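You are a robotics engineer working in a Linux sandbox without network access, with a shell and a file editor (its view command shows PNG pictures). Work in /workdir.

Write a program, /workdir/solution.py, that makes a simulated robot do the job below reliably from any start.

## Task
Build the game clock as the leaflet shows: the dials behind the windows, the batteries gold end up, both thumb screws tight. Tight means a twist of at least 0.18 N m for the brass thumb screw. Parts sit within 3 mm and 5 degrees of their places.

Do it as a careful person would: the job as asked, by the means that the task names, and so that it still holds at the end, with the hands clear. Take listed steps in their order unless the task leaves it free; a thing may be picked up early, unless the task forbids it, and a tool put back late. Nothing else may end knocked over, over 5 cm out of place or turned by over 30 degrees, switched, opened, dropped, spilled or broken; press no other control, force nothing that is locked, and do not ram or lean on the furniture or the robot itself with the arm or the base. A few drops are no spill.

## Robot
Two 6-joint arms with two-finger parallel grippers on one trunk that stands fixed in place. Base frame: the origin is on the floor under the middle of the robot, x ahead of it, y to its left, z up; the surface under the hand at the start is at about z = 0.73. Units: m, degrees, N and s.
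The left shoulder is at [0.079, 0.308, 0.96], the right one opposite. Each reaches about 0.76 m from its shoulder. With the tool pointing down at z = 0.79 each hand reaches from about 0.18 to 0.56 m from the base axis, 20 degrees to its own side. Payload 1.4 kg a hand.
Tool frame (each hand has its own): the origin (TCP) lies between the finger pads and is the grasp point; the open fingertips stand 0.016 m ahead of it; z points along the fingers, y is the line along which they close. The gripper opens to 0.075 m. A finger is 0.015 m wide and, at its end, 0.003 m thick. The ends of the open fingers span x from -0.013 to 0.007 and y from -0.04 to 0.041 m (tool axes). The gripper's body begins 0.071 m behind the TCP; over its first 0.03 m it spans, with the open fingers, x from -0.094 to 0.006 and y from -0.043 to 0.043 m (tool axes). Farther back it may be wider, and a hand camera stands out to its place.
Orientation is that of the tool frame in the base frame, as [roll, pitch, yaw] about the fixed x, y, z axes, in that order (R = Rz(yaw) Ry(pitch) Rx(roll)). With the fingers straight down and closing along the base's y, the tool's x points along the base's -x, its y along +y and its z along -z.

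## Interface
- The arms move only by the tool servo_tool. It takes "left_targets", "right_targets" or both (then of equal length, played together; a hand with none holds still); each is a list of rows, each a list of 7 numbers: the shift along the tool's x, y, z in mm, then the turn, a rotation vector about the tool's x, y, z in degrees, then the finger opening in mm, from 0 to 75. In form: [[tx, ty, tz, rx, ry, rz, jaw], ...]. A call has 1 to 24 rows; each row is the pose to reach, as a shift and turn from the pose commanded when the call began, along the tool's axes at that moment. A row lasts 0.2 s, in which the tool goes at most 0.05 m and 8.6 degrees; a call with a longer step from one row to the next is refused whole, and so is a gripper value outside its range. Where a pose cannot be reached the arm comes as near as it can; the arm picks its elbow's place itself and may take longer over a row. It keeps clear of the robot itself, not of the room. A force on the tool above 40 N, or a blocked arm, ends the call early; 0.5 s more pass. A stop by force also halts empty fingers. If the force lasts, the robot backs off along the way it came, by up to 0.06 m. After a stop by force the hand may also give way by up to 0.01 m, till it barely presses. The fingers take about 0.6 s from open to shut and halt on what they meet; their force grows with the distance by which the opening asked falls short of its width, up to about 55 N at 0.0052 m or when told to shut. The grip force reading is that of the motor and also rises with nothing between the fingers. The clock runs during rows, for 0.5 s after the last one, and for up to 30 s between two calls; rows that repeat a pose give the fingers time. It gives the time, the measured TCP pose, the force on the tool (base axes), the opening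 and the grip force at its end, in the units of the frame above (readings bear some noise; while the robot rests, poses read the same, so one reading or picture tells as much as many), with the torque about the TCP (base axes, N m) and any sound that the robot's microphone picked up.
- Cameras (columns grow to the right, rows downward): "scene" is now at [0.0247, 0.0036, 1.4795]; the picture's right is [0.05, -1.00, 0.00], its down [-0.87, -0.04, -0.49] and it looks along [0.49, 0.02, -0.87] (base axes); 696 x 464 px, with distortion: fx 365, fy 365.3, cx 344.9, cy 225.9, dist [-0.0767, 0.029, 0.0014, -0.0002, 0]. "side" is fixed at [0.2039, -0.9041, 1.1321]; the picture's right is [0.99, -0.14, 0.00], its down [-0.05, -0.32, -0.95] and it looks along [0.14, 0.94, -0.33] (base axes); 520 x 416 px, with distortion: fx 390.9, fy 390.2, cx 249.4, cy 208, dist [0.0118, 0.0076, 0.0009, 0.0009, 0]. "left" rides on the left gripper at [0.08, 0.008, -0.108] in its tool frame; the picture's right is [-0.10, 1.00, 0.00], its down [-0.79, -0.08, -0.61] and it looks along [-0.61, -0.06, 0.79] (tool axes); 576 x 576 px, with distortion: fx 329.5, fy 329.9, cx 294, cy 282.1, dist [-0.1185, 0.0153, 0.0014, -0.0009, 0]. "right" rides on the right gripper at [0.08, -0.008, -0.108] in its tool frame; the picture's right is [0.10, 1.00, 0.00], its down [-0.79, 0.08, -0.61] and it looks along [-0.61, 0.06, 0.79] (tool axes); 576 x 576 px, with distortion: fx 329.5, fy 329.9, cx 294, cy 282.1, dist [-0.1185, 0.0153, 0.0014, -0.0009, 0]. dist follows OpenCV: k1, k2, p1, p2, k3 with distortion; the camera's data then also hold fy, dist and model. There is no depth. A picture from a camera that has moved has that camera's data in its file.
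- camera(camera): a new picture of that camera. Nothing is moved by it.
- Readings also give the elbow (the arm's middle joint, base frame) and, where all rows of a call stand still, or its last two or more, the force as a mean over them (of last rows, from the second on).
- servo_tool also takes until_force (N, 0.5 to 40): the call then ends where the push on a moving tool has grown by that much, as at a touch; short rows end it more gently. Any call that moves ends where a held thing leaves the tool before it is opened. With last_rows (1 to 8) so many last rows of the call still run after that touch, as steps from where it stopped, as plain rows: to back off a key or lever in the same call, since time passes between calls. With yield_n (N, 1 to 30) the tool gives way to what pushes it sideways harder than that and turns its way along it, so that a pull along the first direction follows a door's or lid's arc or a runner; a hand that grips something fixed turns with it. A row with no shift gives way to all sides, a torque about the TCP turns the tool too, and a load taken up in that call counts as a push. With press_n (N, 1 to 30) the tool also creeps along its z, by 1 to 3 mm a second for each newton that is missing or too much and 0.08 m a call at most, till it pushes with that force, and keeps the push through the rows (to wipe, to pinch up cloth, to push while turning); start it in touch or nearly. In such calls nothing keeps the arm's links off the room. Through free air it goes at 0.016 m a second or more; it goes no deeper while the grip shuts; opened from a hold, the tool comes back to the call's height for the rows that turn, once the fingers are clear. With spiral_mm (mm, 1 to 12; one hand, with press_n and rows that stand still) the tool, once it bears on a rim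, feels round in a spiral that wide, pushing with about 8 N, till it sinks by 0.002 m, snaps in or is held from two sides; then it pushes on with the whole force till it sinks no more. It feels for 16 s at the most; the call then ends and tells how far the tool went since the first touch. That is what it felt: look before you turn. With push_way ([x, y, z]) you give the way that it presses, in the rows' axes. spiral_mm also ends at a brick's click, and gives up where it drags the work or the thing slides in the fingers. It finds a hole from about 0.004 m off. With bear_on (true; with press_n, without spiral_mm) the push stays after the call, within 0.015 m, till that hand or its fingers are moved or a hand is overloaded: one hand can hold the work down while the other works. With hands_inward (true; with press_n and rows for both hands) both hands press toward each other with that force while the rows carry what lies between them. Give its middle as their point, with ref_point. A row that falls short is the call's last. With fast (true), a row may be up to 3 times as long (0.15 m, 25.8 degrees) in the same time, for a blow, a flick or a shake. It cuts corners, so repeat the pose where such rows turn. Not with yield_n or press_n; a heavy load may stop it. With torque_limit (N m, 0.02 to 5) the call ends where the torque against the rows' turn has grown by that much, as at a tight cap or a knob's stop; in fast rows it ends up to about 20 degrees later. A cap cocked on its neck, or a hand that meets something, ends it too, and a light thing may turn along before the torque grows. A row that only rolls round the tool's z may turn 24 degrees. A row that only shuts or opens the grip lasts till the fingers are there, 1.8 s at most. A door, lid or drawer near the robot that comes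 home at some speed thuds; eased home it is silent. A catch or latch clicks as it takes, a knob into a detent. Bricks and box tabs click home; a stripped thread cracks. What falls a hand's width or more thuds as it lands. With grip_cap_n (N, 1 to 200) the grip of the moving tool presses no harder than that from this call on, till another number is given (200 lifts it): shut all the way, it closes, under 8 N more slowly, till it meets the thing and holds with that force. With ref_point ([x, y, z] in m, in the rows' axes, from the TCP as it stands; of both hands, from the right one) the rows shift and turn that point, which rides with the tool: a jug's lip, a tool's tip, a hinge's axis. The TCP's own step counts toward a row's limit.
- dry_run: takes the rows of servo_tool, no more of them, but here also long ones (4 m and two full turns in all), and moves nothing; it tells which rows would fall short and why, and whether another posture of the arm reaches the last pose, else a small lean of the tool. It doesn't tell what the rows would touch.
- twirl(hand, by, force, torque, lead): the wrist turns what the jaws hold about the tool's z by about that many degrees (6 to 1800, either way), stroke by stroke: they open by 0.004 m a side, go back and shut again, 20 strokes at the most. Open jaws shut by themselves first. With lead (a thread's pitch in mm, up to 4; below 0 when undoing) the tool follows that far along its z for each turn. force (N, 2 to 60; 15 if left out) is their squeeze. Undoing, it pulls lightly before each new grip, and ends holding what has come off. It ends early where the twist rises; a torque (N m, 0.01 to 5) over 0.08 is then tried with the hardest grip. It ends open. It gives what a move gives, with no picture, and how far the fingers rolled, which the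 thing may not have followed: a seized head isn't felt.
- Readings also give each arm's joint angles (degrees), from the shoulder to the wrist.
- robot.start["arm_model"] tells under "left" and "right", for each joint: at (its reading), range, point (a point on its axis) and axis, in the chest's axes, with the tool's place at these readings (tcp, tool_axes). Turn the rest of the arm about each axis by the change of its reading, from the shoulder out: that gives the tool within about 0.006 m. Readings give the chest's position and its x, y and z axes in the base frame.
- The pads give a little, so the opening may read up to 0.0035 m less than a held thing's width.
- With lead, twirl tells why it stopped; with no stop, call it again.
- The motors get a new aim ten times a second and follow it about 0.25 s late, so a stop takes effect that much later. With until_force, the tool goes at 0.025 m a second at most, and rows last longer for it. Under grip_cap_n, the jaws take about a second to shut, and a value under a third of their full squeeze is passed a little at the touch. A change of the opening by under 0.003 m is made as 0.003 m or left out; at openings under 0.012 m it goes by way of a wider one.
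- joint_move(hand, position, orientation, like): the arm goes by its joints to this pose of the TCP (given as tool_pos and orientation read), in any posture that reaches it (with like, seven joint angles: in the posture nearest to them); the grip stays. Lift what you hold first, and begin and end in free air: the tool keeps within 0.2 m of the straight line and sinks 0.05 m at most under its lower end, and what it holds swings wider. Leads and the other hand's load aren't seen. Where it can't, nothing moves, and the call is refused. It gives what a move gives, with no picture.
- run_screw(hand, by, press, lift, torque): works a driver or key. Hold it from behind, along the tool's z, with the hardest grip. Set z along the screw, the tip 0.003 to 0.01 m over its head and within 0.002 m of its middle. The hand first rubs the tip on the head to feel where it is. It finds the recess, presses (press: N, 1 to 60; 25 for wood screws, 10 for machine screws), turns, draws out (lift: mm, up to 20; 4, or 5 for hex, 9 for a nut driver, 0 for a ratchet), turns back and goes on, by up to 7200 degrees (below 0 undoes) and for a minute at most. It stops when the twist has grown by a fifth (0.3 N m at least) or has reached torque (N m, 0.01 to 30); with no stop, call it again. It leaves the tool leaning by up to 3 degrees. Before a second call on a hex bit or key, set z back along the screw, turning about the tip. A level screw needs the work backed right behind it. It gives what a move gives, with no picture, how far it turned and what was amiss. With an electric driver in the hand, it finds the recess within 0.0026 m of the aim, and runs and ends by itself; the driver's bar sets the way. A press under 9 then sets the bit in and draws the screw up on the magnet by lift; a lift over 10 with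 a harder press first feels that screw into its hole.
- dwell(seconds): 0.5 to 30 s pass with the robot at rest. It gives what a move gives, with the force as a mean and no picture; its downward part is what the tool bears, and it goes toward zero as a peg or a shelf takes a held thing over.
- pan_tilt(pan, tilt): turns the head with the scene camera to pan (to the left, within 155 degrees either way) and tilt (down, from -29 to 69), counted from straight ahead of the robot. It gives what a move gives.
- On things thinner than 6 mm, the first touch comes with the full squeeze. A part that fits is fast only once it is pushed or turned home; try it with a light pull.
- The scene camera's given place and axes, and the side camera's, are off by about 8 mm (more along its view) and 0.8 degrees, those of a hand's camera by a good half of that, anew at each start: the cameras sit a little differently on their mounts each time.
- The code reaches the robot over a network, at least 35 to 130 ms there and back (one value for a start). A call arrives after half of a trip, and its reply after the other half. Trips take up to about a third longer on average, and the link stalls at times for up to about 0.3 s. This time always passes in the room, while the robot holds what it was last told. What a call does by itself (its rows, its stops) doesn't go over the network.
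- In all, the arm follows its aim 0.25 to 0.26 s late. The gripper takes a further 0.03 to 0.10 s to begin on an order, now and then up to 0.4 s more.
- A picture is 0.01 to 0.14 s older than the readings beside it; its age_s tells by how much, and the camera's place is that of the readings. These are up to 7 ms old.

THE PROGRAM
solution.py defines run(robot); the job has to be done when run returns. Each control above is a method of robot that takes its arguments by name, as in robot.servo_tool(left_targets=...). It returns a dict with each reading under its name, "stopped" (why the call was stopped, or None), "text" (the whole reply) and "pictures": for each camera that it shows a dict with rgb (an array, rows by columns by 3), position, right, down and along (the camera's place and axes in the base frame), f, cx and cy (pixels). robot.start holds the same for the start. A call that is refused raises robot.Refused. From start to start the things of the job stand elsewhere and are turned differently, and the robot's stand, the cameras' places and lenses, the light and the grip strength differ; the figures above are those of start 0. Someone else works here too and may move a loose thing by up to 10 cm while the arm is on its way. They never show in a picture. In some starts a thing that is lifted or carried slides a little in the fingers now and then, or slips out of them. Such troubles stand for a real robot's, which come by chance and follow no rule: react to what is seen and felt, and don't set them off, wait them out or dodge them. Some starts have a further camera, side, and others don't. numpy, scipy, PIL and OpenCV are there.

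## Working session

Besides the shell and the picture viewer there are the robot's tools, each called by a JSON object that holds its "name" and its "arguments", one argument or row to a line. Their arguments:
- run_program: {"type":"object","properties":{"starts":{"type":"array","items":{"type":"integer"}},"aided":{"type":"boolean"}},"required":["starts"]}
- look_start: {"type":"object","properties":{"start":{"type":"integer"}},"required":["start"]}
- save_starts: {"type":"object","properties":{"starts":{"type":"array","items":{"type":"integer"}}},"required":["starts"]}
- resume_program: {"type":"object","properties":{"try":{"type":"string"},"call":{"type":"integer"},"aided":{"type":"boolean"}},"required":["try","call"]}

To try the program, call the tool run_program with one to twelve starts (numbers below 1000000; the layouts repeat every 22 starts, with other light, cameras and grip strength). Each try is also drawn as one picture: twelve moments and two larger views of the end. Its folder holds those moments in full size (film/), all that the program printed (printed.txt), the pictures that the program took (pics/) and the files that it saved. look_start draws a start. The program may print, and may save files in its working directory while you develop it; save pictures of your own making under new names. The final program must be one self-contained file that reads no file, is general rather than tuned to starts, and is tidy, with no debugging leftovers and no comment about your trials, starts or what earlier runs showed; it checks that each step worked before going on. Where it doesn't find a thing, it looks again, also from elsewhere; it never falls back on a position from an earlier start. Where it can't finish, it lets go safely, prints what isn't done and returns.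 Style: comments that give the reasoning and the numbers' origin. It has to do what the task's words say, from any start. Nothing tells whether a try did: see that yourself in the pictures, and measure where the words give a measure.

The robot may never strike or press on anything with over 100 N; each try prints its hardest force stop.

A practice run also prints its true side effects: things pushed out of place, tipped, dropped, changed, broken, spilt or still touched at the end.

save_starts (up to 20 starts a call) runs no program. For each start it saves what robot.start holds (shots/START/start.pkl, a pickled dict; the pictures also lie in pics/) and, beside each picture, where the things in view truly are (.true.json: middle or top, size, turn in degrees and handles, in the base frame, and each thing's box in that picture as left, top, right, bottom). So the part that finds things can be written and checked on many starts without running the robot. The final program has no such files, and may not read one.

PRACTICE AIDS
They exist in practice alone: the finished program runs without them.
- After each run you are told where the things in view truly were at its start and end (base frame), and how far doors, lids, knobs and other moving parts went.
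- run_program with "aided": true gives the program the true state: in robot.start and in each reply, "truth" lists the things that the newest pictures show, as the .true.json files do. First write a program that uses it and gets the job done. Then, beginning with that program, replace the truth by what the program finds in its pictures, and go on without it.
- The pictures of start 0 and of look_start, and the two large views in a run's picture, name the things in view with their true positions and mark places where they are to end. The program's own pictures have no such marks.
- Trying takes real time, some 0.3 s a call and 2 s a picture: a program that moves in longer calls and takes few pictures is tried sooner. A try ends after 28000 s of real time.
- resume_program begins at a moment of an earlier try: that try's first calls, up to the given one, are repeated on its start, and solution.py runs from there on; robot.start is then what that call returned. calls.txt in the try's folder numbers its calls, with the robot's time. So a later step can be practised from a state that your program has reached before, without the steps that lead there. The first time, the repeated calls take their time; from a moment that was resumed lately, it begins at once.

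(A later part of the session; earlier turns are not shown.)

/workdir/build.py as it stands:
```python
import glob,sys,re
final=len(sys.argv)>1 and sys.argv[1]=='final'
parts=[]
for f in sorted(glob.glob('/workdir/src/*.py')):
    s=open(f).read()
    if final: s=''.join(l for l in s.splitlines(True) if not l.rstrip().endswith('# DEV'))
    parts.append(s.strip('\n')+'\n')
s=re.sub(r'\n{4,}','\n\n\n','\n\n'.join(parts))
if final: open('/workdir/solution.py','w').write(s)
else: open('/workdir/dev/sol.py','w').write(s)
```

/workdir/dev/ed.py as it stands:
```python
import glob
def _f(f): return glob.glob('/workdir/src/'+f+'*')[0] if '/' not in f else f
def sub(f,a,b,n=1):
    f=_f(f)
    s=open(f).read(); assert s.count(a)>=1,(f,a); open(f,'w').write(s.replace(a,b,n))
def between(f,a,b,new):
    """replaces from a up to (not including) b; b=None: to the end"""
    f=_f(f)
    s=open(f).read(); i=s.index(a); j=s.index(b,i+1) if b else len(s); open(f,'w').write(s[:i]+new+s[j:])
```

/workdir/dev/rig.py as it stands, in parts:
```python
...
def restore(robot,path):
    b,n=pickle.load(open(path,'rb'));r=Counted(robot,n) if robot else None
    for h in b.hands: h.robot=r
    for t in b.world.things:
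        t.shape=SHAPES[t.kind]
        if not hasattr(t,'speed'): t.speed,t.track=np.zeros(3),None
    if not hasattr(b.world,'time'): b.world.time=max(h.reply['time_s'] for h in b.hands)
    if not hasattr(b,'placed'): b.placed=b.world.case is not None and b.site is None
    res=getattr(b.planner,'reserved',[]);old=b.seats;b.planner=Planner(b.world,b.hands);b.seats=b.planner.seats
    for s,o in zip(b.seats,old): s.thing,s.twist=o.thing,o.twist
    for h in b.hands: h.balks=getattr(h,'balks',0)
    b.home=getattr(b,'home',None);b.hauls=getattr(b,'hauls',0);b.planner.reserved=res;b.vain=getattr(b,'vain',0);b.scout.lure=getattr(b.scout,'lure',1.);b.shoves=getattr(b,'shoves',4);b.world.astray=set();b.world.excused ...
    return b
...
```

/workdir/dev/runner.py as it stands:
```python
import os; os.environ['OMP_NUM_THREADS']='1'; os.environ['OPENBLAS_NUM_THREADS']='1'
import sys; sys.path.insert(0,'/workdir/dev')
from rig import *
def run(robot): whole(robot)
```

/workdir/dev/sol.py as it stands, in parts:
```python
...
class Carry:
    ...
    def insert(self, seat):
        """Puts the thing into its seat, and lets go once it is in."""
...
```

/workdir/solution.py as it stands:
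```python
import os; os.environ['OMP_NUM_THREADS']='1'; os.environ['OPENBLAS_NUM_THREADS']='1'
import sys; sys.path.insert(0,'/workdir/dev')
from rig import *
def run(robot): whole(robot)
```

```bash
cd /workdir; cat src/75_planning.py
```

```text
# ------------------------------------------------------------------------------- planning
# Costs are sums of small numbers, 1 for a mild drawback; what can't be done costs infinity.

RISE = 0.04  # how far the hand comes straight down on a part, and lifts it
STROKE_GAP = 10 * MM  # how much wider than a screw's head the fingers go back round it
FETCH = 14  # seconds from choosing a grip until the fingers shut, as a rule
STOPOVER = 4  # the cost of putting a part down to grip it anew
# The upright hand round the head of a screw that stands in the case, every 15 degrees of roll.
TWIRLS = pose(about(Z, np.arange(24) * 15 * DEG) @ FLANGE[:3, :3], 0.137 * Z)
# The shut hand with its fingertips at the origin, pointing down and out to any way, at any roll.
SHOVES = np.array([pose(about(Z, way) @ about(Y, -lean) @ about(Z, roll) @ FLANGE[:3, :3]) @ pose(p=-16 * MM * Z)
                   for way, lean, roll in grid(range(0, 360, 45), (0, 12, 26, 40), range(0, 360, 30)) * DEG])
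# The rocker as a hook, hanging down and out along x with its lower end at the origin; and the
# patch of table under the hand that holds it so.
HOOKS = np.vstack([alike("rocker", pose(about(Z, way) @ about(Y, -lean)) @ pose(p=np.array([50, 0, -4]) * MM))
                   for way, lean in grid((-20, -10, 0, 10, 20), (90, 100, 110, 120)) * DEG])
LANE = Shape([box("dark", (-330, 30), (-115, 115), (-12, -10))])


def cheapest(costs):
    return np.unravel_index(np.argmin(costs), costs.shape)


class Move:
    """One carrying of a thing: the hand, its grip, and the thing's poses as they suit that grip.

    end: the number of the goal that it goes to, or None for a stopover.
    """

    def __init__(self, hand, grips, grip, start, goal, end):
        self.hand, self.grip, self.start, self.goal, self.end = hand, grip, start, goal, end
        self.tool, self.width = grips.tool[grip], grips.width[grip]
        self.approach, self.opening = grips.approach[grip], grips.opening[grip]


class Planner:
    """Chooses hands, grips and places. Its tables of costs run over (pose, hand, grip)."""

    def __init__(self, world, hands):
        self.world, self.hands = world, hands
        self.grips = {kind: Grips(kind) for kind in PINCHES}
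        self.seats = seats(self.grips)
        self.reserved = []  # (shape, pose) of places that are kept free for the hook

    def strain(self, tools, low=0, high=RISE):
        """The cost of each hand's posture (last axis) on the straight way up from tool poses."""
        ends = np.array([shifted(tools, np.multiply.outer(rise, Z)) for rise in (low, high)])
        costs = []
        for hand in self.hands:
            q = solve(hand.arm.base @ nudge(hand.arm.errors[4]), ends) - hand.arm.errors[0]
            # The wrist's stop comes sooner by its offset; with the arm far out, by nearly twice that.
            spare = np.minimum(room(q), room(q + hand.arm.errors[0] * (0, 0, 0, 1.8, 0, 0))).min(0)
            cost = np.interp(spare / DEG, (4, 9, 14, 20), (2, 0.5, 0.15, 0))
            cost += np.clip(np.abs(q[0, ..., 4]) / (40 * DEG) - 1, 0, 2)
            costs.append(np.where(spare > 4 * DEG, cost, np.inf))
        # The wrist has to stay off the slab that the arms stand on.
        wrist = apply(ends[0], inv(FLANGE)[:3, 3])
        slab = np.where((wrist[..., 0] < 0.21) & (wrist[..., 2] < 0.96), np.inf, 0)
        return np.stack(costs, -1) + slab[..., None]

    def stances(self, tools, width, scene, low=0, high=RISE, cost=0, usable=workable):
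        """The costs of tools (pose, grip) that are open so wide, among the things of a scene."""
        low, width, cost = (np.broadcast_to(a, tools.shape[:2]) for a in (low, width, cost))
        cost = cost + 3 * np.abs(tools[..., 2, 1])
        costs = np.full((*tools.shape[:2], 2), np.inf)
        some = usable(tools) & np.isfinite(cost)
        costs[some] = cost[some, None] + self.strain(tools[some], low[some], high)
        for hand, table in zip(self.hands, np.moveaxis(costs, -1, 0)):
            for share in (0, 0.5, 1):
                some = np.isfinite(table)
                if some.any():
                    rise = low[some] + share * (high - low[some])
                    q = hand.arm.angles(shifted(tools[some], np.outer(rise, Z)))
                    clear = hand.clearance(q, width[some], scene=scene, cap=0.012, alone=True)
                    table[some] += np.where(clear > 3 * MM, 0.7 * (1 - clear / 0.012) ** 2, np.inf)
        return np.swapaxes(costs, 1, 2)

    def picks(self, thing, T, ghosts=(), gone=()):
        """The poses that are like T, and the costs of the grips on a thing that lies so.

        ghosts: (shape, pose) of what will be there by then. gone: things that will not.
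        """
        world, grips, poses = self.world, self.grips[thing.kind], alike(thing.kind, T)
        tools = poses[:, None] @ grips.approach
        # A grip that has failed twice is given up, if the thing can be shoved instead.
        tried = sum(norm((tools - failure) * (1, 1, 1, 10)).sum(-1) < 0.8 for failure in thing.failures)
        cost = np.where((tried > 1) & (thing.kind not in ("case", "pane")), np.inf, 3.0 * tried)
        inside = [(t.shape, T @ t.local) for t in world.children(thing)]
        scene = world.obstacles(thing, *gone) + list(ghosts)
        costs = self.stances(tools, grips.opening, scene + inside, cost=cost)
        costs[:, [hand.held() not in (None, thing) for hand in self.hands]] = np.inf
        # On the way down, nothing should stand between the thing and the camera.
        v, g = np.nonzero(np.isfinite(costs).any(1))
        sight = apply(tools[v, g], np.linspace(PAD * Z, EYE, 9)[1:]) + np.outer(np.linspace(0, RISE / 2, 9)[1:], Z)
        costs[v, :, g] += 1.5 * (nearest(sight, np.zeros(8), scene, 0.01) < MM)[:, None]
        if thing.kind == "pane" and isinstance(thing.parent, Thing):
            # The holder needs room to turn with the pane.
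            v, g = np.nonzero(np.isfinite(costs).any(1) & (grips.opening > grips.width + WIDE + MM))
            turned = tools[v, g] @ inv(poses[v] @ grips.tool[g]) @ thing.parent.pose()
            points = self.outline("pane holder", turned)
            scene = world.obstacles(thing.parent, *gone) + list(ghosts)
            tight = nearest(points, np.zeros(points.shape[1]), scene, 0.01) < 3 * MM
            costs[v[tight], :, g[tight]] += 20
        return poses, costs

    def holding(self, thing):
        """The same for a thing that is in a hand: only the grip that it has is possible."""
        grips = self.grips[thing.kind]
        off = gap(inv(thing.local), grips.tool)
        costs = np.full((1, 2, len(off)), np.inf)
        costs[0, self.world.arms.index(thing.parent),
              np.argmin(norm(off[:, :3]) + 0.05 * norm(off[:, 3:]) + 1e-4 * grips.cost)] = 0
        return thing.pose()[None], costs

    def puts(self, thing, seat, T):
        """The same for a seat, with the case at pose T."""
        grips, poses = self.grips[seat.kind], T @ seat.poses
        scene = self.world.obstacles(self.world.case, thing)
        costs = self.stances(poses[:, None] @ grips.tool, grips.width + NARROW, scene,
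                             seat.drop, seat.over, seat.cost)
        for move in seat.failures:
            costs[:, self.hands.index(move.hand), move.grip] += 0.7
            costs[move.end, self.hands.index(move.hand)] += 0.7
        return poses, costs

    def places(self, yaws):
        """Poses on a 2 cm grid on the table, where it is known and within reach."""
        ground, every = self.world.ground, np.s_[::2, ::2]
        fine = (ground.inside > 0.02) & (ground.apart > 0) & (ground.reach < 0.56) & (ground.reach > 0.18)
        spots = pose(p=ground.points.reshape(*ground.SIZE, 3)[every][fine[every]])
        return (spots[:, None] @ pose(about(Z, np.arange(yaws) * 2 * np.pi / yaws))).reshape(-1, 4, 4)

    def outline(self, kind, poses):
        """Points about 10 mm apart along the edges of the box round a kind, and along its floor."""
        shape = SHAPES[kind]
        ticks = [np.linspace(a, b, int((b - a) / 0.012) + 2) for a, b in zip(shape.low, shape.high)]
        edges = [grid(*[t if j == k else t[[0, -1]] for j, t in enumerate(ticks)]) for k in range(3)]
        return apply(poses, np.vstack(edges + [grid(ticks[0], shape.middle[1:2], shape.low[2:])]))

    def elbow_room(self, kind, poses, scene, cap):
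        """How far a kind at these poses stays from other things, the unknown and the table's edge."""
        ground, points = self.world.ground, self.outline(kind, poses)
        known = np.minimum(ground.at(ground.inside, points) + 0.01, ground.at(ground.apart, points) + 0.02)
        return np.minimum(known.min(1), nearest(points, np.zeros(points.shape[1]), scene, cap))

    def stopovers(self, thing, scene):
        """Poses on the table in which a thing could be left: the poses, rough costs of the
        grips there, and a fee for each."""
        kind, grips, found = thing.kind, self.grips[thing.kind], []
        for n, rest in enumerate(RESTING[kind]):
            upright = kind in ROUND and abs(rest[2, 2]) > 0.99
            places = self.world.rng.permutation(self.places(1 if upright else 12))[:1500]
            free = self.elbow_room(kind, places @ rest, scene, 0.05)
            # Not only the roomiest, which may all be out of one hand's reach.
            order = np.argsort(-free + self.world.rng.uniform(0, 0.04, len(free)))[:120 if n else 400]
            order = order[free[order] > 0.015]
            tools = alike(kind, rest)[:, None] @ grips.tool
            some = workable(tools)
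            widths = np.broadcast_to(grips.opening, some.shape)[some]
            some[some] = (apply(tools[some], hand_points(widths))[..., 2] - HAND_RADII).min(1) > 0
            costs = np.full((len(grips.tool), len(order), 2), np.inf)
            np.minimum.at(costs, np.nonzero(some)[1], self.strain(places[order] @ tools[some][:, None]))
            found.append((places[order] @ rest, np.moveaxis(costs, 0, -1),
                          STOPOVER + (n > 0) + 30 * (0.05 - free[order])))
        return map(np.concatenate, zip(*found))

    def plan(self, thing, goals, puts, ghosts=(), aside=False):
        """The cost of bringing a thing to one of the goals, and the next Move on that way.

        aside: that move has to be to a stopover, clear of the ghosts (things still to come).
        """
        grips = self.grips[thing.kind]
        starts, picks = self.holding(thing) if thing.root() else self.picks(thing, thing.ahead(FETCH))
        take, onward = picks.min(0) + grips.cost, puts.min(0)

        def move(goals, puts, final):
            end, h, g = cheapest(take + puts)
            return Move(self.hands[h], grips, g, starts[picks[:, h, g].argmin()], goals[end], end if final else None)

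        best = np.inf if aside else (take + onward).min(), move(goals, puts, True)
        # The pane could not be taken up again from the table.
        if best[0] < STOPOVER + 2 or thing.kind == "pane" and not aside:
            return best
        reserved = self.reserved * (thing.kind != "rocker")
        poses, rough, fees = self.stopovers(thing, self.world.obstacles(thing) + reserved + list(ghosts))
        if not len(poses):
            return best
        # What the rest of the way costs with each grip, and from each stopover.
        for _ in range(3):
            rest = fees + (rough + grips.cost + onward).min((1, 2))
            onward = np.minimum(onward, (rough + rest[:, None, None]).min(0))
        total = (take + rough).min((1, 2)) + rest
        for n, i in enumerate(np.argsort(total)[:60]):
            if total[i] < best[0] - 0.5 and (n < 12 or np.isinf(best[0])):
                stops, there = self.picks(thing, poses[i], ghosts)
                cost = (take + there).min() + fees[i] + (there + grips.cost + onward).min()
                if cost < best[0]:
                    best = cost, move(stops, there, False)
        return best

    def topple(self, thing):
        """The like for a rocker on its side, which no grip can lay flat. It is let go leaning
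        50 degrees, and falls by itself from 33 degrees on."""
        grips, scene = self.grips["rocker"], self.world.obstacles(thing)
        starts, picks = self.holding(thing) if thing.root() else self.picks(thing, thing.pose())
        take = picks.min(0) + grips.cost
        places = self.world.rng.permutation(self.places(12))[:1500]
        places = places[np.argsort(-self.elbow_room("rocker", places, scene, 0.06), kind="stable")[:60]]
        goals = np.concatenate([alike("rocker", T @ shifted(resting("rocker", (40, 0)), 4 * MM * Z)) for T in places])
        costs = take + self.stances(goals[:, None] @ grips.tool, grips.width + NARROW, scene, 3 * MM,
                                    cost=take.min(0), usable=lambda tools: tools[..., 2, 2] < -0.5)
        end, h, g = cheapest(costs)
        return costs.min(), Move(self.hands[h], grips, g, starts[picks[:, h, g].argmin()], goals[end], None)

    def stuck(self, thing, gone=()):
        """Whether a part lies so that no grip can get at it."""
        return not (thing.root() or np.isfinite(self.picks(thing, thing.pose(), gone=gone)[1]).any())

    def shove(self, thing, gone=()):
        """How shut fingertips best push a stuck part out into the open, by 3, 6 or 9 cm: the
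        hand and the tool's first and last pose. None if there is no way."""
        T, middle, scene = thing.pose(), thing.middle(), self.world.obstacles(thing)
        body, best = apply(T, thing.shape.body), (np.inf, None)
        for way in about(Z, np.arange(24) * 15 * DEG) @ X:
            # The tips come down 12 mm behind the part, to 4.5 mm above what it lies on.
            tip = np.r_[middle[:2], body[:, 2].min() + 4.5 * MM] + way * ((body - middle) @ way).min()
            tools = shifted(SHOVES, (tip + np.outer(np.arange(-12, 90, 10) * MM, way))[:, None])
            costs = self.stances(tools[:1], 0, self.world.obstacles(), cost=2 + 2 * SHOVES[:, 2, 2])[0]
            path = shifted(T, np.outer(np.arange(10) * 0.01, way))
            free = self.elbow_room(thing.kind, path, scene, 0.03)
            for n in (3, 6, 9):
                if costs.min() > best[0] or np.isinf(costs.min()) or free[:n + 1].min() < min(free[0], 5 * MM) - 2 * MM:
                    break
                there = self.stances(tools[n - 1:n + 2], 0, scene, cost=np.where(np.isinf(costs.min(0)), np.inf, 0))
                costs = np.maximum(costs, there.max(0))
                take = (self.picks(thing, path[n], gone=gone)[1] + self.grips[thing.kind].cost).min()
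                # If that does not free it, another shove may; but not from farther out.
                far = self.world.ground.at(self.world.ground.reach, path[n, :3, 3]) > 0.5
                total = costs.min() + (take if far else min(take, 10)) + 100 * (0.03 - free[n]) + 0.1 * n
                if total < best[0]:
                    h, g = cheapest(costs)
                    best = total, (self.hands[h], tools[0, g], tools[n + 1, g])
        return best[1]

    def haul(self, holder, home, hook, loose):
        """How the rocker, held as a hook, swings the near end of the pane's holder toward the
        robot; or back, given the holder's home. Fingertips would only slide over the holder.

        Returns the hook's poses (step, goal), the costs of the grips for each goal, the holder's
        last pose, and the loose parts in the way. Reserves the room for all that.
        """
        world, grips, ends = self.world, self.grips["rocker"], alike("pane", holder.pose())
        h, k = cheapest(np.array([norm(apply(ends, 0.095 * X) - hand.arm.base[:3, 3]) for hand in self.hands]))
        hand, T, shares = self.hands[h], ends[k], np.linspace(0, 1, 5)
        x, y, _ = apply(inv(T), hand.arm.base[:3, 3] if home is None else T[:3, 3] + like("pane", home, T)[:3, 0])
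        # The pane can be pinched once it points at the shoulder within about 25 degrees.
        angle = np.arctan2(y, x) if home is not None else np.sign(y) * np.clip(
            np.arctan2(abs(y), x) - 25 * DEG, 20 * DEG, 55 * DEG)
        # Pushed sideways at one end, the holder turns about the other.
        path = T @ pose(about(Z, shares * angle), -0.085 * X) @ pose(p=0.085 * X)
        # The hook starts 10 mm off the holder's side, and creeps away from its corner.
        spots = np.c_[85 - 10 * shares, -np.sign(y) * (41 - 9 * shares), 12 + 0 * shares] * MM
        points = np.array([apply(at, spot) for at, spot in zip(path, spots)])
        out = points - hand.arm.base[:3, 3]
        lanes = pose(about(Z, np.arctan2(out[:, 1], out[:, 0])), points)
        way, outline = lanes[:, None] @ HOOKS, self.outline("pane holder", path)
        tools, fixed = way[:, :, None] @ grips.tool, world.obstacles(holder, *loose)
        scenes = [[(holder.shape, at)] + [(t.shape, at @ t.local) for t in world.children(holder)] for at in path]
        body = apply(way[0], hook.shape.body)
        cost = np.where(nearest(body, np.zeros(body.shape[1]), scenes[0], 0.01) > 2 * MM, 0, np.inf)[:, None]
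        for step, scene in zip(tools, scenes):
            cost = self.stances(step, grips.width, fixed + scene, cost=cost, usable=lambda t: t[..., 2, 2] < 0)[:, h]
        goal, g = np.nonzero(np.isfinite(cost))
        if not len(g) or nearest(outline, np.zeros(outline.shape[1]), fixed, 0.01).min() < 3 * MM:
            raise Trouble("there is no way to move the pane's holder", holder)
        spheres = hand.spheres(hand.arm, hand.arm.angles(tools[:, goal, g].reshape(-1, 4, 4)), 0.012)
        loose = [t for t in loose if t.parent is None and t is not hook]
        meets = np.zeros((len(loose), len(g)), bool)
        for thing, row in zip(loose, meets):
            scene = [(thing.shape, thing.pose())]
            row[:] = np.minimum(nearest(*spheres, scene, 0.02).reshape(len(path), -1).min(0),
                                nearest(outline, np.zeros(outline.shape[1]), scene, 0.02).min()) < 0.012
        costs = np.full((len(HOOKS), 2, len(grips.tool)), np.inf)
        costs[goal, h, g] = np.where(meets.any(0), np.inf, cost[goal, g] / len(path))
        self.reserved = [(LANE, lanes[0]), (LANE, lanes[-1])] + [(holder.shape, at) for at in path]
        blockers = meets[:, np.argmin(cost[goal, g] + 100 * meets.sum(0))]
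        return way, costs, path[-1], [t for t, blocks in zip(loose, blockers) if blocks]

    def twirls(self, sites, seat, scene=None):
        """The least cost of turning a screw with the case at each of these sites; the wrist needs
        30 degrees to either side. Without a scene, only the joints' ranges count."""
        tools = sites[:, None] @ pose(p=seat.local[:3, 3] * (1, 1, 0)) @ TWIRLS
        costs = self.strain(tools, -0.01, 0.03) if scene is None else np.swapaxes(
            self.stances(tools, 23.6 * MM + STROKE_GAP, scene, -3 * MM, 0.025), 1, 2)
        return np.max([np.roll(costs, k, 1) for k in range(-2, 3)], 0).min((1, 2))

    def stroke(self, screw):
        """The best way to turn a screw that stands in the case: the hand, its grip, and the
        screw's poses (in the case) from the beginning of a stroke to its end."""
        grips, case = self.grips["screw"], self.world.case
        poses = pose(about(Z, -np.arange(24) * 15 * DEG), screw.local[:3, 3])
        costs = self.stances(case.pose() @ poses[:, None] @ grips.tool, grips.width + STROKE_GAP,
                             self.world.obstacles(screw), -3 * MM, 0.025, 3 * grips.cost)
        costs += (angle_between(grips.tool[:, :3, 2], -Z) / (20 * DEG)) ** 2
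        # From 30 to 150 degrees a stroke; short strokes take long.
        lengths = range(3, 12)
        runs = np.array([np.mean([np.roll(costs, -k, 0) for k in range(n)], 0) + 10 / (n - 1) for n in lengths])
        n, first, h, g = cheapest(runs)
        if not np.isfinite(runs.min()):
            raise Trouble("no hand can get at a screw to turn it", case)
        return self.hands[h], grips.tool[g], np.roll(poses, -first, 0)[:lengths[n]]

    def site(self, case, todo, loose):
        """Where the case is best put for the seats still to do, of which the first must be
        possible there. Returns that pose and the loose parts in the way; None if it stays."""
        world, ground = self.world, self.world.ground
        sites = np.concatenate([case.pose()[None], self.places(24)])
        cost = sum(np.minimum(self.twirls(sites, seat), 12) for seat in self.seats[-2:])
        order = np.r_[0, 1 + np.argsort(cost[1:] + world.rng.uniform(0, 6, len(sites) - 1))[:4000]]
        sites, cost = sites[order], cost[order]
        fixed = world.obstacles(case, *[t for t in loose if t.kind != "pane"]) + self.reserved
        fee = np.where(self.elbow_room("case", sites, fixed, 0.02) > 0.012, 2.0, np.inf)
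        points = self.outline("case", sites)
        cost += 20 * np.maximum(0.1 - ground.at(ground.free, points).min(1), 0)
        # A part close beside the case is hard to get at, and one closer still has to go first.
        apart = np.array([nearest(points, np.zeros(points.shape[1]), [(t.shape, t.pose())] * (not t.root()), 0.15)
                          for t in loose])
        fee += np.where(apart < 0.02, STOPOVER + 1, np.maximum(1.5 - 25 * apart, 0)).sum(0)
        fee[0] = 0
        order = np.r_[0, 1 + np.argsort((cost + fee)[1:] + world.rng.uniform(0, 4, len(sites) - 1))[:250]]
        sites, cost, apart = sites[order], (cost + fee)[order], apart[:, order]

        order = [seat.kind for seat in todo]

        def take(thing, ghosts=(), gone=()):
            costs = (self.holding(thing) if thing.root() else self.picks(thing, thing.pose(), ghosts, gone))[1]
            return (costs.min(0) + self.grips[thing.kind].cost).T

        def in_turn(thing, ghosts=()):
            """The costs of a part's grips once the parts before it are gone."""
            before = [t for t in loose if t.kind in order[:order.index(thing.kind)]]
            return take(thing, ghosts, [case] + before)

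        def way(there, takes, detour, g=slice(None)):
            return np.minimum((there + takes[g]).min((-1, -2)), there.min((-1, -2)) + takes.min() + detour)

        def effort(takes, sites=slice(None)):
            total = 0
            for n, (seat, g, there) in enumerate(works):
                ways = [way(there[sites], takes[t], np.inf if t.kind == "pane" else STOPOVER + 3, g)
                        for t in takes if t.kind == seat.kind]
                # What can't be done here takes another move of the case, but not once that is shut.
                total += np.minimum(np.mean(ways or [0], 0), 1000 if not n else 14 if seat in self.seats[:7] else 40)
            return total

        works = []
        for seat in todo:
            some = np.arange(len(seat.poses)) % (1 + (seat.kind in ROUND)) == 0
            v, g = np.nonzero(np.isfinite(seat.cost) & some[:, None])
            tools = sites[:, None] @ seat.poses[v] @ self.grips[seat.kind].tool[g]
            works.append((seat, g, self.strain(tools, seat.drop[v, g], seat.over) + seat.cost[v, g, None]))
        takes = {thing: in_turn(thing) for thing in loose if thing.kind in order}
        cost[1:] += way(self.strain(sites[1:, None] @ self.grips["case"].tool), take(case), STOPOVER + 3)
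        # The best few are checked with the case standing there, in the way of the fingers.
        best, hopes = (np.inf, 0, []), cost + effort(takes)
        for n, i in enumerate(np.argsort(hopes)[:30]):
            if hopes[i] >= best[0] or n >= 10 and best[0] < hopes[i] + 20:
                break
            near = {t: d[i] for t, d in zip(loose, apart) if d[i] < 0.15 and t in takes}
            # The case may come to stand 8 mm nearer to a part than planned.
            ghosts = {t: shifted(sites[i], 8 * MM * bool(i) * unit((t.middle() - sites[i, :3, 3]) * (1, 1, 0)))
                      for t in near}
            barred = {t: in_turn(t, [(case.shape, ghosts[t])]) for t in near}
            blockers = [t for t in near if i and (near[t] < 0.02 or barred[t].min() > take(t).min() + STOPOVER + 1)]
            total = cost[i] + effort(takes | {t: barred[t] for t in near if t not in blockers}, i)
            total += sum(take(t).min() + (STOPOVER + 1) * (near[t] >= 0.02) for t in blockers)
            built = fixed + [(SHAPES[s.kind], sites[i] @ s.local) for s in self.seats[6:9]]
            total += sum(20 * np.isinf(self.twirls(sites[[i]], seat, built)[0]) for seat in self.seats[-2:])
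            if total < best[0]:
                best = total, i, blockers
        self.dev = best[0], hopes.min(), hopes[0]  # DEV
        return (sites[best[1]], best[2]) if best[1] else None
```

```bash
cd /workdir; python - <<'E'
import sys; sys.path.insert(0,'dev')
from ed import *
sub('/workdir/dev/rig.py',"h.balks=getattr(h,'balks',0)","h.balks=getattr(h,'balks',0);h.snags=getattr(h,'snags',0)")
E
python build.py; cd dev; timeout 500 python mock.py 053_start207:452 2>&1 | tail -8 | cut -c1-150; cd ..; cmp solution.py dev/runner.py
```

```text
##### 053_start207 ['MISS battery', 'MISS battery', 'MISS black plunger', 'MISS case', 'MISS movement', 'MISS movement', 'MISS pane', 'MISS rocker', '
white plunger right cost 0.7 13 tilt 30/30 skew 0 t 721.2
screw right cost 0.5 13 tilt 35/30 skew 0 t 745.5999999999999
screw left cost 2.1 2 tilt 7/60 skew 0 t 814.5
twirl left tilt 0 stroke 150 t 837.7
twirl right tilt 0 stroke 150 t 781.8
The clock is built; its screws took over 0.39 and 0.39 N m.
cpu 3
```

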